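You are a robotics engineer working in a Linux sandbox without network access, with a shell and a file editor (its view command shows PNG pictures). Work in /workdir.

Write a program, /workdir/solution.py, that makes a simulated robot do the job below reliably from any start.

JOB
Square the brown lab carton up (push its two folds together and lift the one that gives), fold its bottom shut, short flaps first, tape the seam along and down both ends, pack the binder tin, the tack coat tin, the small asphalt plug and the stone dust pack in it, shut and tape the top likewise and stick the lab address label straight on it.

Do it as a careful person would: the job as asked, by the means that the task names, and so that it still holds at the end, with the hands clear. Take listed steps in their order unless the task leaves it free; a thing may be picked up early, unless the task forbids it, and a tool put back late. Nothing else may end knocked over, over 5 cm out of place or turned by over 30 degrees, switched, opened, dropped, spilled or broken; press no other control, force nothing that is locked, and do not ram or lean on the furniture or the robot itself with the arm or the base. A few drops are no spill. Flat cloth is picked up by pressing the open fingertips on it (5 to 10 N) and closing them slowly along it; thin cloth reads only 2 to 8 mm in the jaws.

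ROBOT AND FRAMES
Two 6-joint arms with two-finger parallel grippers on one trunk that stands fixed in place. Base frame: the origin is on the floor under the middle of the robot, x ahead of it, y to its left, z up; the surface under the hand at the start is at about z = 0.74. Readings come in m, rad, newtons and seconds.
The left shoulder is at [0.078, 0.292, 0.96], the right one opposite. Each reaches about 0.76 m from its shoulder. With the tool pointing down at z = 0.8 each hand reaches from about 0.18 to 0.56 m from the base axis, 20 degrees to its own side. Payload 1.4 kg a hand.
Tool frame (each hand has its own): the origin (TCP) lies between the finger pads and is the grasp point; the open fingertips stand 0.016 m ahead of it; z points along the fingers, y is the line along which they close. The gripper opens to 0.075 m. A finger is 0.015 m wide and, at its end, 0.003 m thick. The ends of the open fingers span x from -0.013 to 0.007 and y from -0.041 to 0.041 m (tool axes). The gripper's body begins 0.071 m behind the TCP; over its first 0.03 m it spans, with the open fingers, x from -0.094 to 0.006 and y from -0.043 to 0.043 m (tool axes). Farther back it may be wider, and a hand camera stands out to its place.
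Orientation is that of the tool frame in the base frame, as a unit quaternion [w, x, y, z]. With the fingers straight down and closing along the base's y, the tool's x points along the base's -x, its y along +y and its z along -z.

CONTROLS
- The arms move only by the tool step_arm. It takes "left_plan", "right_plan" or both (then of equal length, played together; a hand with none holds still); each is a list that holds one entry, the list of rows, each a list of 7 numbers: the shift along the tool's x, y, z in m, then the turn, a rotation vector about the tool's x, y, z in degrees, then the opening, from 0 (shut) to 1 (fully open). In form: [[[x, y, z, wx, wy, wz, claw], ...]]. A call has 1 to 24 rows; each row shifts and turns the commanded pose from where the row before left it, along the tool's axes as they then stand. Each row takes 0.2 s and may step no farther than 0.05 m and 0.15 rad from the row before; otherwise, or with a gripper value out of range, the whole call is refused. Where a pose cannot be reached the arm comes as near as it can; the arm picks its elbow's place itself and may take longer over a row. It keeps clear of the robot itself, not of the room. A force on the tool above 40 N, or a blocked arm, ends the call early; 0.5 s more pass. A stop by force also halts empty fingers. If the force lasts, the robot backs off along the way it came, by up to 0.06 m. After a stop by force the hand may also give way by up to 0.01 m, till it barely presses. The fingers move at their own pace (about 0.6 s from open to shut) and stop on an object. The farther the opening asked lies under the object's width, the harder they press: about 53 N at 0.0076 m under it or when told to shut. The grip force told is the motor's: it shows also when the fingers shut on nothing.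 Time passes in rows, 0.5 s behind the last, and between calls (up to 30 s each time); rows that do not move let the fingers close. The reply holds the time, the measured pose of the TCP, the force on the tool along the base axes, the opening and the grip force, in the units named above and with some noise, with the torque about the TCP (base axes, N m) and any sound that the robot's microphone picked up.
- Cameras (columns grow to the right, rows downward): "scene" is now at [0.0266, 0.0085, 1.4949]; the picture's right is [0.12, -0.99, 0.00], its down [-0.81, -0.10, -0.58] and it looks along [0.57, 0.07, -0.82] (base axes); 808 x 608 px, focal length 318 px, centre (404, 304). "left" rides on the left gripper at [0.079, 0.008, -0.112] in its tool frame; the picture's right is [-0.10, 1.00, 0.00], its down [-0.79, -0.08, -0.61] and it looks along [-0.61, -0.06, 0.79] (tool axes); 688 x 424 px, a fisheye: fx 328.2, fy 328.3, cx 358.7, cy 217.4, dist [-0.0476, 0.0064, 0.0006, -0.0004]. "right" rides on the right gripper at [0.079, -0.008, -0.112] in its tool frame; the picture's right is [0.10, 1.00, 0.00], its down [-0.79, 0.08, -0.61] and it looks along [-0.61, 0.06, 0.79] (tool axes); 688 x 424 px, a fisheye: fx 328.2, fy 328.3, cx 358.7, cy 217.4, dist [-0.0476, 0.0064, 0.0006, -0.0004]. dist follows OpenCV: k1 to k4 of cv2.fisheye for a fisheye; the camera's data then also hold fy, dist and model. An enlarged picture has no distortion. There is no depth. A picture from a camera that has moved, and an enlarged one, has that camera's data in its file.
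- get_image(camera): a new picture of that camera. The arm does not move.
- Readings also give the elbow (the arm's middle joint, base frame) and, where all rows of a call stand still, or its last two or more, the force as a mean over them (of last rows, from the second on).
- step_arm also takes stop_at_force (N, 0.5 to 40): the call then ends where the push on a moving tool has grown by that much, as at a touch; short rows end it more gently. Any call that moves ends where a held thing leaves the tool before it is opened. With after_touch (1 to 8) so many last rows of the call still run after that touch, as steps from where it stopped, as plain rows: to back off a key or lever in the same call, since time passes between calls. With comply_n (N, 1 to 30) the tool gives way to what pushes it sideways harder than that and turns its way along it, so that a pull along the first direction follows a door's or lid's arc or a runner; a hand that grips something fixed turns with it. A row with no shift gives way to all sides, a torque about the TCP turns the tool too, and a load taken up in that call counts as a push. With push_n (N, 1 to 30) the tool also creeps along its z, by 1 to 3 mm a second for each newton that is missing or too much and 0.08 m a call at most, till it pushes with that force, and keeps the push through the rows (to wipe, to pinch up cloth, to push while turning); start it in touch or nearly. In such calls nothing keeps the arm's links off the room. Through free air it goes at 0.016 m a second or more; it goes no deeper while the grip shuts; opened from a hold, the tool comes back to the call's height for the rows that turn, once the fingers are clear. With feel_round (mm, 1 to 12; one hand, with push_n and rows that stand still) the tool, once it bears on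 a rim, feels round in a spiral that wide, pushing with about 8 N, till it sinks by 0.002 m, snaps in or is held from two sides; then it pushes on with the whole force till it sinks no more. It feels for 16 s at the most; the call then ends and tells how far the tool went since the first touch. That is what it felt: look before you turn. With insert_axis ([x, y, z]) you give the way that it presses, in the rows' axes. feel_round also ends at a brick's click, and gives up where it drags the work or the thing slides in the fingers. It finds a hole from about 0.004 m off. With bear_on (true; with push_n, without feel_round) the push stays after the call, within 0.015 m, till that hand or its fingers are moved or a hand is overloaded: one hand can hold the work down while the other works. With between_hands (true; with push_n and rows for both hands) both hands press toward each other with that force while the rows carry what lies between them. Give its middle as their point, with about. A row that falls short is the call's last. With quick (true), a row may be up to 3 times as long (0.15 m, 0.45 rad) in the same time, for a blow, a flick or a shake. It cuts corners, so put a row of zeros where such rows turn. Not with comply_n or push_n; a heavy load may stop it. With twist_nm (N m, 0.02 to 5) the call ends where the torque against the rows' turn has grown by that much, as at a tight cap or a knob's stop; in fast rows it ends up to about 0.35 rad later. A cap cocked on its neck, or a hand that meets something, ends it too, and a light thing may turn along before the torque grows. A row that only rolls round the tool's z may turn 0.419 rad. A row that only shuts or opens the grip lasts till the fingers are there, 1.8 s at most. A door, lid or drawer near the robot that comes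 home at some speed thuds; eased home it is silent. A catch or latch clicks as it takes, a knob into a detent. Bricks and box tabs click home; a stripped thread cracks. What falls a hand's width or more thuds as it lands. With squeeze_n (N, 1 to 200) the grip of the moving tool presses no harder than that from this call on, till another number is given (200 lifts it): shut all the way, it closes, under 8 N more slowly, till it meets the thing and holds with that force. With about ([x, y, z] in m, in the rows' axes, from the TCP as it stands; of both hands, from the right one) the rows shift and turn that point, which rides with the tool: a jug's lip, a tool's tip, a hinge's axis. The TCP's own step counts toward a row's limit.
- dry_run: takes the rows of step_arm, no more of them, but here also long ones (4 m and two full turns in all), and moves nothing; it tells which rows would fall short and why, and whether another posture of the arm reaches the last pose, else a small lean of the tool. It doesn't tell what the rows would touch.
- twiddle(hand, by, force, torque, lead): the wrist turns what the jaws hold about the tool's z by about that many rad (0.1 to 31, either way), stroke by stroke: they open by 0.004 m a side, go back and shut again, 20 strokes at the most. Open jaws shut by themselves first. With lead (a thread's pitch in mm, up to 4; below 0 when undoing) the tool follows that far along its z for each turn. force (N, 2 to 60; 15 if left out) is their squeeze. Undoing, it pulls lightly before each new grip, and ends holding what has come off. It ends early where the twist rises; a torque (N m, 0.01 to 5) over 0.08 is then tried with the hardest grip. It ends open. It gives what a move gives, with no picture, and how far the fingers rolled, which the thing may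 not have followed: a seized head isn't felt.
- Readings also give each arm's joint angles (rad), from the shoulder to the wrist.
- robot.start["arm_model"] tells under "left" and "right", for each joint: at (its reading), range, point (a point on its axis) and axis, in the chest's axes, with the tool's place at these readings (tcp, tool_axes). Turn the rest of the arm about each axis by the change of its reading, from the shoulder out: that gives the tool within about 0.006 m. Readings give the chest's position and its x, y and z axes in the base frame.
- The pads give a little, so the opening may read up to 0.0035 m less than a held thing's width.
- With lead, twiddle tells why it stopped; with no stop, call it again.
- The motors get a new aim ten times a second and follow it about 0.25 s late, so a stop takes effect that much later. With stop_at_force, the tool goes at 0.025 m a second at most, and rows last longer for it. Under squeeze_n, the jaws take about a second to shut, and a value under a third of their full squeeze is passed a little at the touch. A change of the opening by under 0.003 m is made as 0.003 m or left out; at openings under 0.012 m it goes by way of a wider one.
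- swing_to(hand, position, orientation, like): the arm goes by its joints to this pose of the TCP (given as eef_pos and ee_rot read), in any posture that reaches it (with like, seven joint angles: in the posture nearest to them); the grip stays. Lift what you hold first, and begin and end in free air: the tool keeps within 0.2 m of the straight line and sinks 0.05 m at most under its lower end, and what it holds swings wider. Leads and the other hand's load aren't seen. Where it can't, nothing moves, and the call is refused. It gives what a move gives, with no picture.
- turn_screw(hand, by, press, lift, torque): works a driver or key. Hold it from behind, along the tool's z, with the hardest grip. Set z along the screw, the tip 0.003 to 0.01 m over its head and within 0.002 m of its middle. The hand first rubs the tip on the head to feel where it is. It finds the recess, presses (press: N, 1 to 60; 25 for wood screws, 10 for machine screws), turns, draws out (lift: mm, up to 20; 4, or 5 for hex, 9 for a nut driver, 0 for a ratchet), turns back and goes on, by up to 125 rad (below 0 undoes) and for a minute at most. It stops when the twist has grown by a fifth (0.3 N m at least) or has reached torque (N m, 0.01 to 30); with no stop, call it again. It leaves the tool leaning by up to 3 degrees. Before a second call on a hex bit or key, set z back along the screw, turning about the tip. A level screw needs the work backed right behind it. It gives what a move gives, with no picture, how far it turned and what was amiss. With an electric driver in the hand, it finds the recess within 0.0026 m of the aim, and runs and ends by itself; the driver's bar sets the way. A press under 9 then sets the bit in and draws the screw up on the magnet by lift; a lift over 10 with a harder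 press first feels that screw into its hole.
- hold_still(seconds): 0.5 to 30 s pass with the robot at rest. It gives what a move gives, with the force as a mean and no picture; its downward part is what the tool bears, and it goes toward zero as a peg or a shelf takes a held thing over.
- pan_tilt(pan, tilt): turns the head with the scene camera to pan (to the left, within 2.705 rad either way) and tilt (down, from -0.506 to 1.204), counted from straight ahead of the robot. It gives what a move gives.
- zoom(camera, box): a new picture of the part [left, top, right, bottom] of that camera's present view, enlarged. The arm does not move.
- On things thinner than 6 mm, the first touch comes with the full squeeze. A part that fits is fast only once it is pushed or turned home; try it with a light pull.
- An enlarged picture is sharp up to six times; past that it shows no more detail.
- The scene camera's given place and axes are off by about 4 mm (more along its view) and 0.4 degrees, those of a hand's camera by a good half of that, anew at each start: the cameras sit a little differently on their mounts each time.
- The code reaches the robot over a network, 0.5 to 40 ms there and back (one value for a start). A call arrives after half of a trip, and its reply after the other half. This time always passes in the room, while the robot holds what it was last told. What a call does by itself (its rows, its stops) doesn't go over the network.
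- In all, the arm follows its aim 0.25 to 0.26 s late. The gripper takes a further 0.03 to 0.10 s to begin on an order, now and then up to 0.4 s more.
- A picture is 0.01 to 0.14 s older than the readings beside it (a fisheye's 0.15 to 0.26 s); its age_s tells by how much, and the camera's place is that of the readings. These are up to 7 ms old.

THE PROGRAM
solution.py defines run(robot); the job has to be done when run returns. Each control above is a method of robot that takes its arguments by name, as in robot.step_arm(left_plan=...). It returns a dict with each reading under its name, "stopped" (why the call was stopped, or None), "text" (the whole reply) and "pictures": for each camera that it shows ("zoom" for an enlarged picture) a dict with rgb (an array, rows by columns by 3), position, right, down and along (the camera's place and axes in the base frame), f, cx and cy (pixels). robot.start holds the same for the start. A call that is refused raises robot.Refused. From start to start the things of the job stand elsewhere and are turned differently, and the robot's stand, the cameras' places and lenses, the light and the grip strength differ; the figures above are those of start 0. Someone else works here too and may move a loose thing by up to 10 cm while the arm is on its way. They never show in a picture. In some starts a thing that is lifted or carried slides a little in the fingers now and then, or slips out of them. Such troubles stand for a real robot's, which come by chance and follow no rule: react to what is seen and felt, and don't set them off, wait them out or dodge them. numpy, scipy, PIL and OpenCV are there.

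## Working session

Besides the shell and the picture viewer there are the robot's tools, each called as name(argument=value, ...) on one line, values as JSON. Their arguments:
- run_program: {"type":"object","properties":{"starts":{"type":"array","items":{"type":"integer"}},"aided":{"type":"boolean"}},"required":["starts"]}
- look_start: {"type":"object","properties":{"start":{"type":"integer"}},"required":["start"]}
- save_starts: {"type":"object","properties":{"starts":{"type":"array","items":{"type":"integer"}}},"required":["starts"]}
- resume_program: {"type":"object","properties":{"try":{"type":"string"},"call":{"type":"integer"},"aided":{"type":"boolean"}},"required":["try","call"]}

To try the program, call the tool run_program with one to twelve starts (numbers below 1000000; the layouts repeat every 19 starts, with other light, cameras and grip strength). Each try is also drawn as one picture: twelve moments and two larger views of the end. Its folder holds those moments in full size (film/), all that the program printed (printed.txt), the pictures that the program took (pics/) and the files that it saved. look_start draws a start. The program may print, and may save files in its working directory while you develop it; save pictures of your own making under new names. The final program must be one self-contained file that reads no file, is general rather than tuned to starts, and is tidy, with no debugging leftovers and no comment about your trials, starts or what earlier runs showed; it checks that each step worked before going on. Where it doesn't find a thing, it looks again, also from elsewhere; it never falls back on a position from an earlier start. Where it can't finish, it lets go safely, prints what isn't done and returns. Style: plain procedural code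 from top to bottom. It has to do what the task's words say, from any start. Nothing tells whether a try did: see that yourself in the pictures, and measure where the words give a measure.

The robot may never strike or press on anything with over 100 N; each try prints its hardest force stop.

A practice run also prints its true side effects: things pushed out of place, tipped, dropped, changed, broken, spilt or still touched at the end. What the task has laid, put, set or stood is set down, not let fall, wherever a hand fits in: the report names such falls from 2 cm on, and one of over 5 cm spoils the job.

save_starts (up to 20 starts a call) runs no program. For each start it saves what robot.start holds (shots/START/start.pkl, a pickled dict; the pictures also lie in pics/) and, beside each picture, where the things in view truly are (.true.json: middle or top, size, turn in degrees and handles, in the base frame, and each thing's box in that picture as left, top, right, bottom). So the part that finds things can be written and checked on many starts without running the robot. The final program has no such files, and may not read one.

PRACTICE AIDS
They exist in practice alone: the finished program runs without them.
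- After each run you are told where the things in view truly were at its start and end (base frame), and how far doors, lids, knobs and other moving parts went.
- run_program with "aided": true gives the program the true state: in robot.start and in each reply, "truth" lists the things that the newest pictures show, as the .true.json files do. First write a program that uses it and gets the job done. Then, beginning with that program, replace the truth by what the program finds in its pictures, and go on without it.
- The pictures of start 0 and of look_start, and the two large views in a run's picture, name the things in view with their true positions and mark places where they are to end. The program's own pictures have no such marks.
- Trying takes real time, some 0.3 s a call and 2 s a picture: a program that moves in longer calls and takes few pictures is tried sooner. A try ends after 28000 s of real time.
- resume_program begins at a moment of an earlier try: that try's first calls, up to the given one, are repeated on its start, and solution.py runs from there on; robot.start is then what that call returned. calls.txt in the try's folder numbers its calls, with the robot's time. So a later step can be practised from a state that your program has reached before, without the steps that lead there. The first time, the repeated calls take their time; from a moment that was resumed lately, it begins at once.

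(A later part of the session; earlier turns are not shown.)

```bash
cd /workdir; cat src/75_closing.py src/24_room.py
```

```text
# ---------------------------------------------------------------- folding the flaps

def set_flaps(**angles):
    carton = S.things["carton"]
    note("carton", changed(carton, upper=tuple(angles.get(name, old) for name, old in zip(("left", "right", "near", "far"), carton.upper))))


def fold_short_flaps():
    """Both at once and far into the carton, so that they spring back to level."""
    centre, u, _ = frame()
    hinges = {hand: centre - side * LONG / 2 * u + (WALL / 2 - BOARD) * Z for hand, side in SIDE.items()}

    def fingers(angle, force=0.0, off=0.0, steep=78):
        poses = {}
        for hand, side in SIDE.items():
            along, out = cos(angle) * Z + sin(angle) * side * u, sin(angle) * Z - cos(angle) * side * u
            R = leaning(side * u, -Z, np.interp(angle, (0, 110, 150), (40, 60, steep))) @ rot(Z, 180)
            touch = hinges[hand] + np.interp(angle, (90, 150), (0.06, 0.048)) * along + (0.003 + off) * out
            poses[hand] = pushing(hand, tip_at(touch, R, TIP_EDGE), -force * out, touch)
        return poses

    travel(fingers(0, off=0.03), 0.0)
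    move(together(*(fingers(angle, np.interp(angle, (30, 120), (0, 6))) for angle in (*range(0, 131, 10), 137))))
    wait(8)
    reached = [(tip(hand) - hinges[hand]) @ np.column_stack([Z, side * u]) for hand, side in SIDE.items()]
    move(together(*(fingers(angle, steep=68) for angle in range(130, 59, -10))))
    move(together({hand: moved(pose, 0.05 * Z) for hand, pose in fingers(60).items()}), 0.015)
    if min(heading(way) % 360 for way in reached) < 135:
        raise Trouble("the short flaps did not go down far enough")
    note("carton", changed(S.things["carton"], fold=90.0))
    set_flaps(left=90, right=90)


def fold_long_flap(name):
    """Both hands bear on the flap's edge and roll it down; it springs back half the way."""
    carton = see_carton()
    centre, u, v = frame()
    inward = v if name == "near" else -v
    hinge = centre + WALL / 2 * Z - (SHORT + BOARD) / 2 * inward
    pitch, bearing = (-2, np.array([-0.02, 0.005, -0.013])) if name == "near" else (28, np.array([0.01, 0.012, -0.028]))

    def fingers(angle, force=0.0, up=0.0):
        poses, slant = {}, min(8, 90 - angle)
        for hand, side in SIDE.items():
            touch = hinge + FLAP * (cos(angle) * Z + sin(angle) * inward) + up * Z - 0.055 * side * u
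            rest = tip_at(touch, rot(v, -50 * side) @ tool(carton.yaw + 90, pitch), bearing * (1, side, 1))
            poses[hand] = pushing(hand, rest, force * (sin(slant) * inward - cos(slant) * Z), touch)
        return poses

    travel(fingers(0, up=0.035), 0.0)
    move(together(fingers(0), fingers(0, 6)), 0.008)
    move(together(*(fingers(angle, 8) for angle in np.linspace(0, 90, 13)[1:])), 0.007)
    wait(6)
    short = min(tip(hand)[2] - tip_of(flat)[2] for hand, flat in fingers(90).items())
    move(together(fingers(90), *(fingers(angle, up=0.012) for angle in (80, 70, 60, 50)), fingers(40, up=0.04)), 0.015)
    if short > 0.025:
        set_flaps(left=60, right=60)
        raise Trouble(f"the {name} long flap did not go down")
    set_flaps(**{name: 50})


def fold_flaps():
    bring_carton(work_places)
    if min(S.things["carton"].upper[:2]) < 90:
        fold_short_flaps()
    for k, name in ((2, "near"), (3, "far")):
        if S.things["carton"].upper[k] < 50:
            park()
            fold_long_flap(name)


# ---------------------------------------------------------------- taping

ROLLER_RADIUS = 0.013
ABOVE = forward("left", np.array([-0.55, -0.15, 1.35, 0.3, -0.2, 1.5]))  # clear of the gun's way


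def roller_in_hand():
    load = S.held["right"]
    return load.grasp[1].T @ (level(load.thing.at, GUN_Z) + rot(Z, load.thing.yaw) @ GUN_ROLLER - load.grasp[0])


def gun_pose(point, yaw, lead, force=np.zeros(3)):
    """The right hand's aim for the roller to be at a point, the handle leading it leftward by an angle."""
    load, u = S.held["right"], toward(yaw)
    R = axes(sin(lead) * u - cos(lead) * Z, toward(yaw + 90)) @ tool(load.thing.yaw - 180).T @ load.grasp[1]
    return pushing("right", (point - R @ roller_in_hand(), R), force, point)


def taped(picture, start, end, across):
    """Whether a strip of the carton has tape on it, which is far less blue than the card on either side."""
    points = np.linspace(start, end, 16)[:, None] + np.array([-0.048, -0.011, 0.011, 0.048])[:, None] * across
    logs = np.log(sample(picture, cv2.GaussianBlur(picture.rgb.astype(np.float32), (0, 0), 1.5), points) + 4)
    warm, seen = logs[..., 0] - logs[..., 2], sample(picture, 1 - hidden(picture), points) > 0
    tape, card = warm[:, 1:3][seen[:, 1:3]], warm[:, ::3][seen[:, ::3]]
    return min(len(tape), len(card)) > 7 and np.mean(tape > np.median(card) + 0.22) > 0.85


def check_tape():
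    """The head looks at the seam, and each hand at its end of the carton."""
    park()
    carton = S.things["carton"]
    see_carton(changed(carton, upper=SHUT), changed(carton, upper=(90, 90, 50, 50)))
    centre, u, v = frame()
    middle = centre + (WALL / 2 + BOARD) * Z
    if not taped(close_up(middle, 0.16), middle - 0.115 * u, middle + 0.115 * u, v):
        raise Trouble("the seam is not taped all along")
    note("carton", changed(S.things["carton"], upper=SHUT))
    for hand, side in SIDE.items():
        edge = centre + WALL / 2 * Z - side * (LONG / 2 + BOARD) * u
        stops = viewpoints(hand, edge - 0.025 * Z, unit(0.7 * Z - side * u - 0.3 * v), 0.2, 0.3)
        for stop in islice((stop for stop in stops if side * (stop[0] + stop[1] @ LENS - edge) @ u < -0.1), 2):
            travel({hand: stop}, OPEN)
            wait(0.5)
            if taped(photo(hand), edge - 0.008 * Z, edge - 0.04 * Z, v):
                break
        else:
            raise Trouble(f"the tape does not run down the {hand} end")


def hold_long_flaps():
    """A left finger on each long flap keeps the seam shut. Gives the hand's pose without the push."""
    centre, u, _ = frame()
    rest = choose([tip_at(centre + (WALL / 2 + BOARD) * Z - back * u, leaning(u, -Z, lean) @ rot(Z, 180))
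                   for back, lean in ((0.06, 55), (0.07, 50), (0.075, 44))],
                  lambda rest: [freedom("left", moved(rest, 0.075 * Z))], "hold the long flaps", 0.03)
    travel({"left": moved(rest, 0.075 * Z)}, OPEN)
    for height, force in ((0.035, 0), (0.03, 10), (0.015, 14), (0, 15)):
        move({"left": [pushing("left", moved(rest, height * Z), -force * Z)]}, 0.008)
    if pose("left")[0][2] > rest[0][2] + 0.012:
        raise Trouble("the long flaps do not shut")
    return rest


def tape_seam():
    """Up the right wall, along the seam and down the left wall; then the tape is drawn over the blade."""
    if S.things["carton"].upper == SHUT:  # a pass that was broken off may have done it
        with suppress(Trouble):
            return check_tape()
    locate("gun")
    bring_carton(taping_places, 0.014)
    take_gun(taping_grasp(S.things["gun"]))
    regauge_gun(on_table=True)
    lift("right")
    rest = hold_long_flaps()
    resting = S.things["carton"]
    carton = see_carton(changed(resting, upper=SHUT))
    note("carton", changed(carton, upper=resting.upper))
    centre, u, v = frame()
    top, wall = WALL / 2 + BOARD + ROLLER_RADIUS, LONG / 2 + BOARD + ROLLER_RADIUS

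    def gun(along, height, lead, force=np.zeros(3), drift=0.0):
        return gun_pose(centre + along * u + height * Z + drift * v, carton.yaw, lead, force)

    def press(along, height, lead, drift=0.0):
        return gun(along + 0.002, top + height, lead, 6 * u - 0.5 * Z, drift)

    def reached():
        p, R = pose("right")
        return (p + R @ roller_in_hand() - centre) @ u

    def roll(step, *stops):
        move({"right": list(stops)}, step, 0.05)
        check_load("right")

    def brace(style, up=0.0, force=0.0):
        point = centre + (WALL / 2 + BOARD + up) * Z + style[0] * u + style[1] * v
        return pushing("left", tip_at(point, tool(heading(point - base("left")), 27, 103, style[2])), -force * (Z + u / 4))

    def measures(option):
        drop, lead, *style = option
        for right in (gun(-0.152, top - 0.043, lead), gun(-0.165, top - 0.08, lead - drop)):
            yield room("right", right, obstacles(["carton"])) + 0.008
        for left, right in product((brace(style, 0, 8.8), brace(style, 0.03)),
                                   (gun(-0.157, top - 0.021, lead), press(0.004 - wall, -0.076, lead - drop))):
            yield min(between_arms({"left": left, "right": right}, loads=False), 0.4 * freedom("left", left))
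        yield between_arms({"left": brace(style), "right": gun(-0.15, top - 0.021, lead)}) + 0.01

    drop, lead, *style = choose(product((0, 7, 14), (85, 92, 98), (-0.02, -0.045, 0), (-0.012, -0.035, 0.035), (-20, -10)),
                                measures, "tape the left wall", 0.025)
    halfway = choose((0.02, 0.03, 0.04, 0.05), lambda along: [between_arms(
        {"left": S.aim["left"], "right": gun(along, top, -5, -9 * Z - u)}, loads=False)], "tape the seam", -0.004, -0.012)
    travel({"right": gun(wall + 0.035, -0.014, -5)})
    regauge_gun()
    S.heard = ""
    roll(0.006, gun(wall + 0.02, -0.014, -5), gun(wall, -0.014, -5, -4 * u))
    roll(0.004, gun(wall, 0.031, -5, 0.5 * Z - 4 * u), gun(wall - 0.004, top, -5, 0.5 * Z - 1.5 * u))
    if "rip" not in S.heard:
        raise Trouble("the tape did not stick to the carton")
    roll(0.005, gun(0.114, top + 0.005, -5, drift=0.008))  # a push makes the roller drift toward the robot
    regauge_gun()
    roll(0.005, gun(0.113, top - 0.004, -5, drift=0.01), gun(0.11, top, -5, -8 * Z, 0.01))
    roll(0.006, gun(halfway, top, -5, -9 * Z - u, 0.006))
    note("carton", carton)
    move({"left": [moved(rest, 0.01 * Z), moved(rest, 0.06 * Z - 0.05 * u)]}, 0.012)
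    travel({"left": ABOVE}, 0.0)
    regauge_gun()
    roll(0.008, gun(-0.04, top, 35, -8 * Z - u))
    roll(0.008, gun(-0.105, top, 85, -6 * Z))
    roll(0.004, gun(-0.15, top - 0.003, lead, -3.5 * Z))
    roll(0.004, gun(-0.157, top - 0.021, lead))
    travel({"left": brace(style, 0.03)})
    move({"left": [brace(style), brace(style, 0, 8.8)]}, 0.008)
    regauge_gun()
    roll(0.004, gun(-0.152, top - 0.043, lead, drift=0.006))
    roll(0.004, gun(0.004 - wall, top - 0.043, lead, drift=0.006), press(0.004 - wall, -0.043, lead, 0.006))
    felt = np.clip(reached(), -wall, 0.02 - wall)
    roll(0.004, press(felt, -0.043, lead, 0.006), press(felt, -0.076, lead - drop, 0.002))
    roll(0.006, gun(-0.165, top - 0.08, lead - drop))
    move({"left": [brace(style, 0.03)]})
    park("left")
    roll(0.012, gun(-0.175, 0.01, 35), gun(-0.17, 0.11, 22))
    roll(0.018, gun(0.1, 0.11, 0))
    regauge_gun()
    put_down("right", S.held["right"].thing)
    check_tape()
# ---------------------------------------------------------------- room for the arms

BODY = [part((-0.055, 0, 0.43), np.eye(3), (0.2, 0.45, 0.43)), part((0, 0, 0.8), np.eye(3), (0.055, 0.055, 0.8), True),
        *(part(level(base(hand), 0.8), np.eye(3), (0.06, 0.06, 0.16), True) for hand in SIDE)]
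HAND_CLOUDS = {}


def obstacles(ignore=(), **supposed):
    """All solid parts, stacked for gaps(); things can be left out, or supposed to be elsewhere."""
    things = {**S.things, **supposed}
    parts = BODY + [a for name, thing in things.items() if name not in ignore for a in shape(name, thing)]
    if "table" not in ignore:
        parts = parts + [part((0.7, 0, TABLE - 0.3), np.eye(3), (0.6, 1.0, 0.3))]
    return stacked(parts)


def arm_cloud(hand, pose, opening=None, loads=True):
    """Points on the hand and its load, the centres of balls that cover the forearm and wrist, and the joints' places."""
    opening = round(S.claw[hand] if opening is None else opening, 3)
    if opening not in HAND_CLOUDS:
        HAND_CLOUDS[opening] = np.vstack(hand_blocks(opening))
    points = HAND_CLOUDS[opening]
    if S.held[hand] and loads:
        points = np.vstack([points, S.held[hand].skin])
    _, joints, pivots = chain(hand, inverse(hand, pose))
    links = np.vstack([np.linspace(joints[2], joints[3], 8), np.linspace(joints[3], joints[4], 3)[1:], joints[4] + 0.04 * pivots[4]])
    return pose[0] + points @ pose[1].T, links, joints


def room(hand, pose, world, opening=None):
    """How far the arm stays from the obstacles and from itself; below zero also out of its reach."""
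    free = 0.4 * freedom(hand, pose)
    if free < 0:
        return free
    points, links, joints = arm_cloud(hand, pose, opening)
    bone, near = unit(joints[2] - joints[1]), points - joints[1]
    own = np.linalg.norm(near - np.clip(near @ bone, 0, UPPER)[:, None] * bone, axis=1).min() - 0.035
    around = gaps(world, np.vstack([links, points]))
    return min(free, own, around[:len(links)].min() - 0.036, around[len(links):].min())


def spacing(name, thing):
    """How far a thing would stay from the other things and the robot's body."""
    return gaps(obstacles([name, "table"]), skin(shape(name, thing), 0.03)).min()


def whole_arm(hand, aim, loads):
    """Like arm_cloud, for all links and with the berth that the robot gives them. It goes by the commanded pose."""
    points, _, (_, shoulder, elbow, wrist, knuckle, _) = arm_cloud(hand, command(hand, aim), None, loads)
    tube = rot(cross(Z, wrist - base(hand)), np.degrees(FORE_BEND)) @ unit(wrist - elbow)
    links = ((np.linspace(shoulder, elbow, 14), 0.047), ([wrist - 0.192 * tube], 0.062), ([knuckle], 0.04),
             (np.linspace(wrist - 0.17 * tube, wrist - 0.07 * tube, 6), 0.044), (np.linspace(wrist - 0.05 * tube, wrist, 3), 0.052))
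    balls = ((points, 0.01), *links)
    return np.vstack([centres for centres, _ in balls]), np.array([radius for centres, radius in balls for _ in centres])


def between_arms(aims, loads=True):
    (a, ra), (b, rb) = (whole_arm(hand, aims[hand], loads) for hand in SIDE)
    return (cdist(a, b) - ra[:, None] - rb).min()


def roomiest(options, measure, enough=0.012):
    """The first option whose measures are all large enough, or else the one whose least is largest."""
    best, most = None, -np.inf
    for option in options:
        least = np.inf
        for value in measure(option):
            least = min(least, value)
            if least <= most:
                break
        if least >= enough:
            return option, least
        if least > most:
            best, most = option, least
    return best, most


def rows_between(a, b, step, turn):
    angle = np.arccos(np.clip((np.trace(a[1].T @ b[1]) - 1) / 2, -1, 1))
    return max(1, int(np.ceil(max(np.linalg.norm(b[0] - a[0]) / step, angle / turn) - 1e-6)))


def joint_path(hand, a, b):
    start, end = inverse(hand, a), inverse(hand, b)
    probe = [forward(hand, start + (end - start) * s) for s in np.linspace(0, 1, 5)]
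    pace = 6 if S.held[hand] and S.held[hand].weight > 2 else 10
    count = 4 * max(rows_between(*pair, 0.004, 0.013) for pair in zip(probe, probe[1:])) // pace + 1
    return [forward(hand, start + (end - start) * (k + 1) / count) for k in range(count - 1)] + [b]


def route(hand, start, goal, other=None):
    """A path that keeps clear of everything, and of the other arm if its pose is given; else None."""
    world = obstacles()

    def clearance(pose):
        free = room(hand, pose, world)
        return free if other is None or free < 0 else min(free, between_arms({hand: pose, OTHER[hand]: other}))

    ends = [(end[0], clearance(end) - 0.004) for end in (start, goal)]

    def leg(a, b):
        path = joint_path(hand, a, b)
        for pose in path[len(path) // 2::-4] + path[len(path) // 2::4] + path:
            if clearance(pose) < min(0.02, *(free + 0.2 * np.linalg.norm(pose[0] - p) for p, free in ends)):
                return None
        return path

    def exits(end):
        shifts = (0.06 * Z, -0.07 * end[1][:, 2], 0.14 * Z, 0.08 * (Z + SIDE[hand] * Y), 0.1 * SIDE[hand] * Y)
        return [end] + [out for shift in shifts if leg(end, out := eased(hand, moved(end, shift)))]

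    if direct := leg(start, goal):
        return direct
    outs, ins = exits(start), exits(goal)
    for a, b in sorted(product(range(len(outs)), range(len(ins))), key=sum)[1:]:
        if middle := leg(outs[a], ins[b]):
            return (joint_path(hand, start, outs[a]) if a else []) + middle + (joint_path(hand, ins[b], goal) if b else [])
    chance, centre = np.random.default_rng(0), (inverse(hand, start) + inverse(hand, goal)) / 2
    for k in range(400):
        via = forward(hand, np.clip(centre + chance.normal(size=6) * (0.25 + k / 400), LOW + 0.15, HIGH - 0.15))
        if clearance(via) > 0.03:
            first = next((joint_path(hand, start, a) + path for a in outs if (path := leg(a, via))), None)
            last = first and next((path + joint_path(hand, b, goal) for b in ins if (path := leg(via, b))), None)
            if last:
                return first + last
    return None
```

```bash
cd /workdir; cat src/20_shapes.py; cat dev/lib.py; cat dev/harness.py
```

```text
# ---------------------------------------------------------------- shapes of the things

ITEMS = {"binder tin": ("red", (0.0275, 0.0275, 0.018)),
         "tack coat tin": ("blue", (0.0275, 0.0275, 0.018)),
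         "small asphalt plug": ("dark", (0.0255, 0.0255, 0.019)),
         "stone dust pack": ("green", (0.0375, 0.025, 0.017))}
PACK = "stone dust pack"
POSTER = np.array([0.42, 0.3])
POSTER_LEAN = 30.0
LABEL = np.array([0.114, 0.076])
LABEL_Z = 0.815
GUN_Z = 0.769
GUN_HUB = np.array([0.036, 0.009, 0.0])
GUN_RING = 0.0372
GUN_ROLLER = np.array([0.142, -0.0505, 0.0])
LONG, SHORT, WALL, FLAP, BOARD = 0.25, 0.17, 0.101, 0.086, 0.004
FLAT = 2.0  # the angle between the walls of the carton as it comes
SHUT = (90, 90, 90, 90)  # the angles of the flaps at a taped end


def part(centre, R, half, round_=False):
    """A box, or a cylinder about its third axis."""
    return SimpleNamespace(centre=np.asarray(centre, float), R=R, half=np.asarray(half, float), round=round_)


def placed(parts, p, R):
    return [part(p + R @ a.centre, R @ a.R, a.half, a.round) for a in parts]


BOX_CORNERS = np.array(list(product((-1, 1), repeat=3)), float)
RIM_POINTS = np.array([[cos(a), sin(a), z] for a in range(0, 360, 15) for z in (-1, 1)])


def corners(a):
    return a.centre + ((RIM_POINTS if a.round else BOX_CORNERS) * a.half) @ a.R.T


def stacked(parts):
    return tuple(np.array([getattr(a, field) for a in parts]) for field in ("centre", "R", "half", "round"))


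def gaps(stack, points):
    """From each point to the nearest of the stacked parts, below zero inside it."""
    centres, turns, halves, round_ = stack
    d = np.abs((points - centres[:, None]) @ turns)
    d[round_, :, 0], d[round_, :, 1] = np.hypot(d[round_, :, 0], d[round_, :, 1]), 0
    x, y, z = np.moveaxis(d - halves[:, None], -1, 0)
    deepest = np.maximum(np.maximum(x, y), z)
    return np.where(deepest < 0, deepest, np.sqrt(sum(np.maximum(a, 0) ** 2 for a in (x, y, z)))).min(0)


def skin(parts, spacing=0.02):
    """Points spread over the surfaces of parts."""
    points = []
    for a in parts:
        if a.round:
            points.append(np.vstack([corners(a), a.centre + a.R[:, 2] * a.half[2], a.centre - a.R[:, 2] * a.half[2]]))
        else:
            grid = np.array(list(product(*(np.linspace(-1, 1, int(2 * h / spacing) + 2) for h in a.half))))
            points.append(a.centre + (grid[np.abs(grid).max(1) == 1] * a.half) @ a.R.T)
    return np.vstack(points)


GUN = [part(GUN_HUB, np.eye(3), (0.054, 0.054, 0.026), True),
       part((-0.092, -0.018, 0), np.eye(3), (0.063, 0.011, 0.016)),
       part(GUN_ROLLER, np.eye(3), (0.013, 0.013, 0.026), True),
       part((0.108, -0.022, 0), rot(Z, -40), (0.032, 0.01, 0.026)),
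       part((-0.03, 0, -0.028), np.eye(3), (0.025, 0.033, 0.001))]


def carton_parts(centre, R, fold=90.0, upper=(0, 0, 0, 0), lower=(0, 0, 0, 0)):
    """Walls and flaps. R holds u, the way across and the way up the tube; the flaps' angles are
    those of the left, right, near and far one, 0 when open and 90 when shut."""
    slant = toward(fold)
    walls = ((-LONG / 2 * X, slant, SHORT, 1), (LONG / 2 * X, slant, SHORT, -1),
             (-SHORT / 2 * slant, X, LONG, -1), (SHORT / 2 * slant, X, LONG, 1))
    parts = []
    for k, (middle, along, length, sense) in enumerate(walls):
        out = sense * cross(Z, along)
        middle = middle + BOARD / 2 * out
        parts.append(part(middle, axes(along, Z), (length / 2, BOARD / 2, WALL / 2)))
        for up, angles in ((Z, upper), (-Z, lower)):
            way = cos(angles[k]) * up - sin(angles[k]) * out
            hinge = middle + (WALL / 2 - BOARD * (length == SHORT)) * up
            parts.append(part(hinge + FLAP / 2 * way, axes(along, way), (length / 2 - 0.003, BOARD / 2, FLAP / 2)))
    return placed(parts, centre, R)


def carton_centre(thing):
    height = {"lying": BOARD + SHORT / 2 * sin(thing.fold), "on flaps": WALL / 2 + FLAP, "upright": WALL / 2 + 0.002}
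    return level(thing.at, TABLE + height[thing.stance])


def shape(name, thing):
    """The parts of a thing that stands at thing.at, turned by thing.yaw."""
    R = rot(Z, thing.yaw)
    if name == "carton":
        R = R @ rot(X, 90) if thing.stance == "lying" else R
        return carton_parts(carton_centre(thing), R, thing.fold, thing.upper, thing.lower)
    if name == "gun":
        return placed(GUN, level(thing.at, GUN_Z), R)
    if name == "label":
        return [part(level(thing.at, LABEL_Z), R, (*LABEL / 2, 0.0005))]
    if name == "feeder":
        return [part(level(thing.at, TABLE + 0.0375), R, (0.059, 0.06, 0.0375))]
    if name == "poster":
        R = R @ rot(Y, thing.lean)
        return [part(level(thing.at, TABLE + 0.002) + POSTER[1] / 2 * R[:, 2], R, (0.0005, *POSTER / 2))]
    half = ITEMS[name][1]
    return [part(level(thing.at, TABLE + half[2]), R, half, name != PACK)]


def changed(thing, **changes):
    return SimpleNamespace(**{**vars(thing), **changes})


def wedge(sense):
    """Points on one shut finger."""
    rows = [np.linspace([0.007 + 0.009 * s, sense * thick, 0.016 - 0.058 * s],
                        [-0.008 - 0.052 * s, sense * thick, 0.016 - 0.058 * s], 2 + int(3 * s))
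            for s in np.linspace(0, 1, 5) for thick in (0, 0.003 + 0.023 * s)]
    return np.vstack(rows + [skin([part((-0.037, sense * 0.014, -0.054), np.eye(3), (0.055, 0.014, 0.008))], 0.03)])


LENS = np.array([0.079, 0, -0.112])
FINGERS = (wedge(1), wedge(-1))
HAND_BLOCKS = [skin([part(centre, np.eye(3), half)], 0.03) for centre, half in (
    ((-0.038, 0, -0.068), (0.058, 0.045, 0.012)), ((-0.055, 0, -0.108), (0.045, 0.035, 0.028)),
    ((-0.043, 0, -0.168), (0.043, 0.042, 0.032)), ((0.085, 0, -0.12), (0.015, 0.02, 0.015)),
    ((0.035, 0, -0.12), (0.035, 0.005, 0.005)))]


def hand_blocks(width):
    """The hand as clouds of points in tool axes, each one convex."""
    return [FINGERS[0] + width / 2 * Y, FINGERS[1] - width / 2 * Y] + HAND_BLOCKS


import glob,pickle,sys,numpy as np
np.set_printoptions(precision=3,suppress=True,linewidth=200)
for f in sorted(glob.glob('/workdir/src/[0-9]*.py')): exec(compile(open(f).read(),f,'exec'))
def load(run,n):
    vars(S).clear(); vars(S).update(pickle.load(open(f'/workdir/runs/{run}/ckpt{n}.pkl','rb')))
def cloud3(*a):
    p,l,j=arm_cloud(*a); return np.vstack([p,l]),np.r_[np.zeros(len(p)),np.full(len(l),0.036)],j
def detail(poses,w=(0.0,0.022),n=4):
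    cl=[]
    for hand,o in zip(SIDE,w):
        points,radii,joints=cloud3(hand,poses[hand],o,False)
        names=sum([[nm]*len(b) for nm,b in zip(('f','f','plate','b1','b2','cam','stalk'),hand_blocks(0.0))],[])+['fore%d'%i for i in range(8)]+['wr1','wr2','wr3']+['up%d'%i for i in range(14)]
        cl.append((np.vstack([points,np.linspace(joints[1],joints[2],14)]),np.r_[radii,np.full(14,0.027)],np.array(names)))
    (a,ra,na),(b,rb,nb)=cl; D=cdist(a,b)-ra[:,None]-rb; seen={}; g=lambda s:s.rstrip('0123456789') if s[0] in 'fuw' else s
    for k in np.argsort(D.ravel())[:6000]:
        i,j=np.unravel_index(k,D.shape); seen.setdefault((g(na[i]),g(nb[j])),(na[i],nb[j],round(D[i,j]*1000)))
    return ', '.join(' '.join(map(str,v)) for v in list(seen.values())[:n])
import pickle as _pickle, time as _time, os as _os, sys as _sys, builtins as _b, traceback as _tb
np.set_printoptions(precision=3,suppress=True,linewidth=220)
_G=globals(); TRACE=_G.get('TRACE',()); RESUME=_G.get('RESUME'); LAST=_G.get('LAST',99); ONLY=_G.get('ONLY')
_N=[0]; _TRUTH={}
def print(*a,**k):
    with open('log.txt','a') as f: _b.print('%d %.0f'%(_N[0],S.reply['time']),*a,**k,file=f)
_solve=solve_errors
def solve_errors(reference,pictures):
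    _pickle.dump((reference,pictures,S.things,S.overview,S.table,_TRUTH),open('calib.pkl','wb'))
    r=_solve(reference,pictures); print('solved',len(r[2]),(r[0]['scene']*1000).round(1),*[(np.degrees(r[0][h][:6]).round(1),(r[0][h][6:]*1000).round(0)) for h in SIDE])
    return r
_ask=ask
def ask(control,**kw):
    r=_ask(control,**kw); _N[0]+=1
    if control=='step_arm' and len(S.sent)==2 and not r.get('stopped'):
        for h in SIDE:
            if np.linalg.norm(S.aim[h][0]-PARK[h][0])<0.005 and h+'_plan' in kw and len(kw[h+'_plan'][0])<24 and np.linalg.norm(d:=read_pose(r,h)[0]-S.sent[h][0])>0.012: print('  !! drift',h,(d*1000).round())
    if 'left_eef_pos' in r and len(S.sent)==2:
        with open('rec.pkl','ab') as f: _pickle.dump(dict(n=_N[0],control=control,rows={h:len(kw[h+'_plan'][0]) for h in SIDE if h+'_plan' in kw},where=[(f.name,f.lineno) for f in _tb.extract_stack() if f.name not in('ask','play','run','attempt','<module>')][-5:],
            sent=dict(S.sent),aim=dict(S.aim),pose={h:pose(h) for h in SIDE},read={h:read_pose(r,h) for h in SIDE},force={h:r[h+'_force'] for h in SIDE},width={h:width(h) for h in SIDE},
            text=[l for l in r['text'].split('\n') if not l.startswith(('left_','right_','time','chest','head pan'))],truth=r.get('truth')),f)
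    for t in r.get('truth') or []: _TRUTH[t['name']]=dict(t,n=_N[0])
    h=[l for l in r['text'].split('\n') if l.startswith('heard')]
    if any('thud' in l for l in h): print('  !!',*h)
    if r.get('stopped') and 'stop_at_force' not in kw: print('  !! stopped',r['stopped'])
    return r
def _t(n,age=3):
    t=_TRUTH.get(n); return t if t and t['n']>=_N[0]-age else None
def _g(p):
    """truth -> the program's frame"""
    p=np.array(p,float); a,d=getattr(S,'gauge',(0,np.zeros(2))); return rot(Z,a)@p+[*d,0]
_find=find_things
def find_things():
    _find(); P=[(th.at,_TRUTH[_NAME.get(n,n)]['centre'][:2]) for n,th in S.things.items() if n in LOOKS and _NAME.get(n,n) in _TRUTH]
    if len(P)>2:
        A,B=np.array(P).transpose(1,0,2); a,b=A-A.mean(0),B-B.mean(0); ang=np.degrees(np.arctan2((b[:,0]*a[:,1]-b[:,1]*a[:,0]).sum(),(a*b).sum()))
        S.gauge=(ang,A.mean(0)-rot(Z,ang)[:2,:2]@B.mean(0)); print('  gauge %.2f'%ang,((A.mean(0)-B.mean(0))*1000).round(1),[((x-_g([*y,0])[:2])*1000).round().tolist() for x,y in P])
def _carton():
    g=lambda n:_t(('brown lab carton '+n).strip()); l,r,f,b=g('left wall'),g('right wall'),g(''),g('back wall'); s=''; c=yaw=None
    if l and r:
        l,r=np.array(l['centre']),np.array(r['centre']); c=(l+r)/2; yaw=heading(r-l)
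    elif f and b: c=(np.array(f['centre'])+b['centre'])/2; yaw=f['yaw']
    elif f and (l or r):
        w=l or r; yaw=f['yaw']; c=np.array(w['centre'])+(1 if l else -1)*0.127*toward(yaw)
    a=lambda n:'%.0f'%g(n)['now'] if g(n) else '-'
    s='wall %s bot %s top %s'%(a('left wall') if g('left wall') else a('right wall'),*[','.join(a(f'{n} {e} flap') for n in('left','right','back','front')) for e in('bottom','top')])
    if l is not None and r is not None: s='L%s R%s '%(_g(l),_g(r))*('carry_carton' in FINE)+s
    return (None,None,s) if c is None else (_g(c),yaw+getattr(S,'gauge',[0])[0],s)
_NAME={'gun':'red tape gun','label':'lab address label','feeder':'label feeder'}
def _err(name,th):
    t=_t(_NAME.get(name,name))
    if not t or not th: return '%s %s'%(name,None if not th else th.at.round(3))
    return '%s err %s %s'%(name,((th.at-_g(t['centre'])[:2])*1000).round(1),'%.1f'%((th.yaw-t['yaw']-90*(name=='label')+90)%180-90) if name in('gun','label',PACK) else '')
_match=match; _M=[None]; _MS=[]
def match(*a,**k):
    _M[0]=_match(*a,**k); _MS.append(_M[0]); return _M[0]
_see=see_carton
def see_carton(*a,**k):
    try: th=_see(*a,**k)
    except Trouble: print('  see_carton failed',max(_MS[-max(1,len(a)):],key=lambda m:m.score),_carton()); raise
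    c,yaw,s=_carton()
    print('  carton',th.stance,th.at.round(3),'%.1f fold %.1f'%(th.yaw,th.fold),'share %.2f'%max(_MS[-max(1,len(a)):],key=lambda m:m.score).share,*(('err',((th.at-c[:2])*1000).round(1),'%.1f'%((th.yaw-yaw+90)%180-90)) if c is not None else ()),s); return th
_refine=refine
def refine(name,picture,guess):
    th=_refine(name,picture,guess)
    if picture.camera!='scene': _pickle.dump((name,changed(picture,rgb=cv2.imencode('.png',picture.rgb)[1]),guess,_state(),{k:v for k,v in S.reply.items() if k!='pictures'},_t(_NAME.get(name,name))),open('spot%d.pkl'%_N[0],'wb'))
    if picture is not S.overview: print('  seen',picture.camera,_err(name,th),'share %.2f vis %.2f'%(_M[0].share,_M[0].visible))
    return th
_regauge=regauge_gun
def regauge_gun(*a,**k):
    g=S.held['right'].grasp
    _regauge(*a,**k); h=S.held['right'].grasp; t=_t('red tape gun',1)
    print('  regauge',(g[1].T@(h[0]-g[0])*1000).round(1),'%.1f'%np.degrees(rotvec(g[1].T@h[1])[1]),t and 't%s'%t['tilt'],S.heard[-25:])
_taped=taped
def taped(picture,*a):
    ok=_taped(picture,*a); print('  taped',picture.camera,ok)
    cv2.imwrite('tail_%04d_%s_%s.png'%(_N[0],picture.camera,ok),aimed(picture,(a[0]+a[1])/2,0.14,200).rgb[...,::-1].astype(np.uint8)); return ok
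_choose=choose
def brief(o):
    if isinstance(o,SimpleNamespace): return '(%.2f %.2f %.0f)'%(*o.at[:2],o.yaw)
    if isinstance(o,np.ndarray): return str(o.round(3)) if o.ndim==1 else 'z'+str(o[:,2].round(2))
    if isinstance(o,(tuple,list)): return '['+' '.join(map(brief,o))+']'
    return str(o)
def choose(options,measure,what,*a):
    o=_choose(options,measure,what,*a); print('  choose',what,brief(o),'%.0f'%(1000*min(measure(o)))); return o
_play=play
FINE=_G.get('FINE',{})
def play(paths,**k):
    fine=[FINE[f.name] for f in _tb.extract_stack() if f.name in FINE]; n=max(map(len,paths.values()))
    if fine and n>fine[0] and not any(f.name in('travel','park') for f in _tb.extract_stack()):
        for i in range(0,n,fine[0]): play({h:p[i:i+fine[0]] or p[-1:] for h,p in paths.items()},**k)
        return
    try: r=_play(paths,**k)
    except Trouble:
        print('  !! at',[(f.name,f.lineno) for f in _tb.extract_stack()][-4:-1],*[(h,tip(h),S.reply[h+'_force']) for h in SIDE]); ask('get_image',camera='scene'); raise
    st=[f for f in _tb.extract_stack() if f.name in TRACE]
    if st and not any(f.name in('travel','park') for f in _tb.extract_stack()):
        if _G.get('ZOOM'): cv2.imwrite('z%04d.png'%_N[0],close_up(np.array(_G['ZOOM'][:3]),_G['ZOOM'][3]).rgb[...,::-1])
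        else: ask('get_image',camera='scene')
        c,yaw,s=_carton(); o=''
        for h in paths:
            p,R=pose(h); o+=' %s tip %s off %s F %s w %.3f'%(h[0],tip(h),((p-S.aim[h][0])*1000).round(0),np.round(S.reply[h+'_force']),width(h))
            if st[-1].name=='carry_carton': o=o[:o.rindex(' off')]+' y%.0f F%.0f'%(R[1,1]*100,S.reply[h+'_force'][1])
            if S.held[h] and (t:=_t(_NAME.get(S.held[h].name,S.held[h].name))): o+=' %s %s y%s t%s'%(S.held[h].name[:3],_g(t['centre']),t['yaw'],t['tilt'])
        if 'label' in st[-1].name and (t:=_t('lab address label',1)): s='lab %s y%.1f t%s %s'%(_g(t['centre']),t['yaw']+S.gauge[0],t['tilt'],t['foot_top_z'])
        print('   ',st[-1].name[:6],st[-1].lineno,o,'|',None if c is None else c.round(3),None if yaw is None else round(yaw,1),s,S.heard[-30:].replace('heard: ',''))
    return r
def _tails(tag):
    park(); see_carton(); centre,u,v=frame(); pics={}
    for hand,side in SIDE.items():
        target=centre-side*LONG/2*u+0.02*Z
        stop=next(viewpoints(hand,target,unit(-side*u+0.8*Z-0.3*v),0.2,0.3),None)
        if stop: travel({hand:stop}); wait(0.5); pics[hand]=aimed(photo(hand),target,0.12,300); cv2.imwrite('tail_%s_%s.png'%(tag,hand),pics[hand].rgb[...,::-1].astype(np.uint8))
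    _pickle.dump((pics,S.things['carton']),open('tail_%s.pkl'%tag,'wb')); park()
def _state(): return {k:v for k,v in vars(S).items() if k not in('robot','reply')}
def run(robot):
    first=0
    global RESUME
    if isinstance(RESUME,list):
        def _when(r):
            n=_pickle.load(open('/workdir/runs/%s/ckpt%d.pkl'%r,'rb'))['calls']
            return next(float(l.split()[1]) for l in open('/workdir/runs/%s/calls.txt'%r[0]) if l.split()[0]==str(n))
        RESUME=min(RESUME,key=lambda r:abs(_when(r)-robot.start['time']))
    if RESUME:
        vars(S).update(_pickle.load(open('/workdir/runs/%s/ckpt%d.pkl'%RESUME,'rb'))); S.robot,S.reply=robot,robot.start; first=RESUME[1]; _N[0]=S.calls
    else: begin(robot)
    steps=list(enumerate(STEPS))[first:LAST+1] if not ONLY else [(n,STEPS[n] if isinstance(n,int) else n) for n in ONLY if not isinstance(n,int) or n>=first]
    for k,(number,(what,step,*arguments)) in enumerate(steps):
        number=number if isinstance(number,int) else 50+k
        S.calls=_N[0]; _pickle.dump(_state(),open('ckpt%d.pkl'%number,'wb')); print('== step',number,what,'cpu %.0f'%_time.process_time())
        try: ok=attempt(_G[step.__name__] if not isinstance(step,str) else _G[step],*arguments)
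        except Exception: print(_tb.format_exc()); _b.print('CRASH in',what); return
        if ok and what.startswith('tape') and _G.get('TAILS'):
            try: _tails(what.split()[-1])
            except Exception: print(_tb.format_exc())
        if not ok: print('FAILED',what); _b.print('FAILED',what); return
    S.calls=_N[0]; _pickle.dump(_state(),open('ckpt%d.pkl'%(number+1),'wb')); print('== end')
    park(); ask('get_image',camera='scene'); print(_carton())
```

```bash
cd /workdir; cat src/26_motion.py; sed -n 1,130p src/70_turning.py | grep -n "def " ; grep -n "def taping_places" -A14 src/*.py; grep -n "def bring_carton" -A28 src/*.py
```

```text
# ---------------------------------------------------------------- driving the arms

PARK = {hand: (np.array([0.2, 0.52 * side, 1.05]), tool(55 * side, 20)) for hand, side in SIDE.items()}


def ask(control, **arguments):
    reply = getattr(S.robot, control)(**arguments)
    if "left_eef_pos" in reply:
        S.reply = reply
    S.heard += " ".join(line for line in reply["text"].split("\n") if line.startswith("heard"))
    return reply


def wait(seconds):
    for _ in range(int(np.ceil(seconds / 30))):
        ask("hold_still", seconds=seconds / np.ceil(seconds / 30))


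def read_pose(reply, hand):
    return np.array(reply[hand + "_eef_pos"]), Rotation.from_quat(np.roll(reply[hand + "_ee_rot"], -1)).as_matrix()


def burden(hand, q):
    """The torques that the load in a hand puts on the joints."""
    if not S.held[hand]:
        return np.zeros(6)
    p, R = forward(hand, q)
    return -S.held[hand].weight * levers(hand, q, p + R @ S.held[hand].centre)[:, 2]


def pose(hand):
    """Where the tool truly is."""
    q = inverse(hand, read_pose(S.reply, hand))
    return true_pose(hand, q + burden(hand, q) * GIVE, S.error[hand])


def tip(hand):
    return tip_of(pose(hand))


def width(hand):
    return S.reply[hand + "_grip_width"]


def command(hand, aim):
    """What to ask of the robot for the tool to get to an aim; never a joint's end or a stretched elbow."""
    q = motor_angles(hand, aim)
    q -= burden(hand, q) * (1 / STIFFNESS + GIVE)
    q += max(0, FORE_BEND + 0.16 - q[2]) * np.array([0, -0.5, 1, -0.5, 0, 0])
    return forward(hand, np.clip(q, LOW + 0.01, HIGH - 0.01))


def swing(hand, goal):
    with suppress(S.robot.Refused):
        ask("swing_to", hand=hand, position=goal[0].tolist(), like=list(S.reply[hand + "_joint angles"]),
            orientation=np.roll(Rotation.from_matrix(goal[1]).as_quat(), 1).tolist())


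def anchor(hand, aim):
    """Rows are steps from the commanded pose, which a stop or a joint's end leaves unknown: set it anew."""
    S.aim[hand], S.sent[hand] = aim, command(hand, aim)
    swing(hand, S.sent[hand])


def take_stock():
    for hand in SIDE:
        anchor(hand, pose(hand))


def drooped(reply, last_row):
    """The gun's weight can bend the wrist so far that the end of a call counts as a block; both arms then go slack."""
    load = S.held["right"]
    return load and load.name == "gun" and f"row {last_row} (right hand): the arm was blocked;" in (reply["stopped"] or "")


def play(paths, **options):
    """Send a pose per row for each hand."""
    rows, passed = {hand: [] for hand in paths}, []
    for k in range(max(map(len, paths.values()))):
        aims = {hand: eased(hand, path[min(k, len(path) - 1)]) for hand, path in paths.items()}
        goals = {hand: command(hand, aim) for hand, aim in aims.items()}
        count = max(rows_between(S.sent[hand], goal, 0.049, 0.148) for hand, goal in goals.items())
        for hand, goal in goals.items():
            (p, R), whole = S.sent[hand], S.sent[hand]
            for q, Q in (between(whole, goal, (i + 1) / count) for i in range(count)):
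                rows[hand].append([*(R.T @ (q - p)).tolist(), *np.degrees(rotvec(R.T @ Q)).tolist(), S.claw[hand] / OPEN])
                p, R = q, Q
                passed.append((q, Q))
            S.sent[hand], S.aim[hand] = goal, aims[hand]
    for k in range(0, max(map(len, rows.values())), 24):
        reply = ask("step_arm", **{hand + "_plan": [plan[k:k + 24]] for hand, plan in rows.items()}, **options)
        short = [line for line in reply["text"].split("\n") if "out of reach" in line or "would meet" in line]
        if list(paths) == ["right"] and drooped(reply, len(passed[k:k + 24])):
            aim = S.aim["left"]
            anchor("left", pose("left"))
            move({"left": [aim]})
            swing("right", passed[k:k + 24][-1])
        elif reply["stopped"] or short:
            take_stock()
            raise Trouble(f"the move was stopped: {reply['stopped'] or short[0]}")


def move(ways, step=0.01, turn=0.08, **options):
    """Both hands in step, in straight lines through their lists of poses."""
    paths, last = {hand: [] for hand in ways}, dict(S.aim)
    for poses in zip(*ways.values()):
        count = max(rows_between(last[hand], goal, step, turn) for hand, goal in zip(ways, poses))
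        for hand, goal in zip(ways, poses):
            paths[hand] += [between(last[hand], goal, (k + 1) / count) for k in range(count)]
            last[hand] = goal
    play(paths, **options)


def together(*stops):
    """Ways for move() from poses that the hands are to pass at the same time."""
    return {hand: [stop[hand] for stop in stops] for hand in stops[0]}


def shift(hand, by, step=0.01):
    move({hand: [moved(S.aim[hand], by)]}, step)


def grip(hand, opening, **options):
    S.claw[hand] = opening
    play({hand: [S.aim[hand]] * 4}, **options)


def settle(goals, tolerance=0.0012):
    """Nudge the aims until the soft arms have truly got to these poses."""
    for _ in range(4):
        misses = {hand: (goal[0] - pose(hand)[0], goal[1] @ pose(hand)[1].T) for hand, goal in goals.items()}
        nudges = {hand: [(S.aim[hand][0] + way, turn @ S.aim[hand][1])] for hand, (way, turn) in misses.items()
                  if np.abs(way).max() > tolerance}
        if not nudges:
            return
        if max(np.linalg.norm(way) for way, _ in misses.values()) > 0.018:
            raise Trouble("a hand is held up")
        move(nudges, 0.02)


def travel(goals, opening=None):
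    """Through free air to a pose for one or both hands, together if they can't meet."""
    goals = {hand: eased(hand, goal) for hand, goal in goals.items()}
    for hand in goals:
        if opening is not None and not S.held[hand]:
            S.claw[hand] = opening
    if len(goals) == 2:
        paths = {hand: route(hand, S.aim[hand], goal) for hand, goal in goals.items()}
        if all(paths.values()):
            least = min(0.02, between_arms(S.aim) - 0.005, between_arms(goals) - 0.005)
            if all(between_arms({hand: path[min(k, len(path) - 1)] for hand, path in paths.items()}) > least
                   for k in range(max(map(len, paths.values())))):
                return play(paths)
    for order in (list(goals), list(goals)[::-1])[:len(goals)]:
        places, paths = dict(S.aim), {}
        for hand in order:
            paths[hand], places[hand] = route(hand, places[hand], goals[hand], places[OTHER[hand]]), goals[hand]
        if all(paths.values()):
            return [play({hand: paths[hand]}) for hand in order]
    raise Trouble("no free way was found for the arm")


def park(*hands):
    away = {hand: PARK[hand] for hand in hands or SIDE if np.linalg.norm(S.aim[hand][0] - PARK[hand][0]) > 0.005}
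    if away:
        travel(away)
    for hand in away:
        anchor(hand, S.aim[hand])


7:def quartered(carton):
14:def clasp(hand, hold, stop, out=0.0, force=0.0):
23:def flight(carton, target, turn, offset):
37:def carry_carton(targets, turn=0):
49:    def best_hold(hand, target, offset):
52:        def measures(hold):
60:    def measures(option):
67:    def hands(stop, up=0.0, out=0.0, force=0.0):
70:    def check():
85:def places(carton, x, y, spread=0.02):
92:def work_places(carton):
96:def taping_places(carton):
100:def turning_places(carton):
105:def bring_carton(targets, tolerance=0.025):
118:def turn_carton(stance):
src/70_turning.py:96:def taping_places(carton):
src/70_turning.py-97-    return places(carton, 0.41, -0.15)
src/70_turning.py-98-
src/70_turning.py-99-
src/70_turning.py-100-def turning_places(carton):
src/70_turning.py-101-    return work_places(carton)[:1] + [changed(place, yaw=yaw) for y, yaw in ((-0.08, -90.0), (-0.12, -102.0))
src/70_turning.py-102-                                      for place in places(carton, max(0.37, S.table[0] + 0.125), y)[:9]]
src/70_turning.py-103-
src/70_turning.py-104-
src/70_turning.py-105-def bring_carton(targets, tolerance=0.025):
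src/70_turning.py-106-    """See to it that the carton stands square to the robot at one of some places."""
src/70_turning.py-107-    tried = []
src/70_turning.py-108-    for _ in range(3):
src/70_turning.py-109-        survey()
src/70_turning.py-110-        carton = see_carton()
src/70_turning.py:105:def bring_carton(targets, tolerance=0.025):
src/70_turning.py-106-    """See to it that the carton stands square to the robot at one of some places."""
src/70_turning.py-107-    tried = []
src/70_turning.py-108-    for _ in range(3):
src/70_turning.py-109-        survey()
src/70_turning.py-110-        carton = see_carton()
src/70_turning.py-111-        wanted = choose(targets(carton), lambda place: [spacing("carton", place)], "put the carton", 0.017)
src/70_turning.py-112-        if any(apart(carton.at, place.at) < tolerance and abs(carton.yaw - place.yaw) < 200 * tolerance for place in (wanted, *tried)):
src/70_turning.py-113-            return carton
src/70_turning.py-114-        tried.append(carry_carton([place for place in targets(carton) if apart(place.at, wanted.at) < tolerance]))
src/70_turning.py-115-    raise Trouble("the carton does not stay where it is put")
src/70_turning.py-116-
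src/70_turning.py-117-
src/70_turning.py-118-def turn_carton(stance):
src/70_turning.py-119-    for _ in range(4):
src/70_turning.py-120-        survey()
src/70_turning.py-121-        guesses = [S.things["carton"]]
src/70_turning.py-122-        for _ in range(3):
src/70_turning.py-123-            guesses.append(quartered(guesses[-1]))
src/70_turning.py-124-        carton = see_carton(*guesses)
src/70_turning.py-125-        if carton.stance == stance:
src/70_turning.py-126-            return
src/70_turning.py-127-        carry_carton(turning_places(quartered(carton)), 90)
src/70_turning.py-128-    raise Trouble("the carton does not stand")
src/70_turning.py-129-
src/70_turning.py-130-
```

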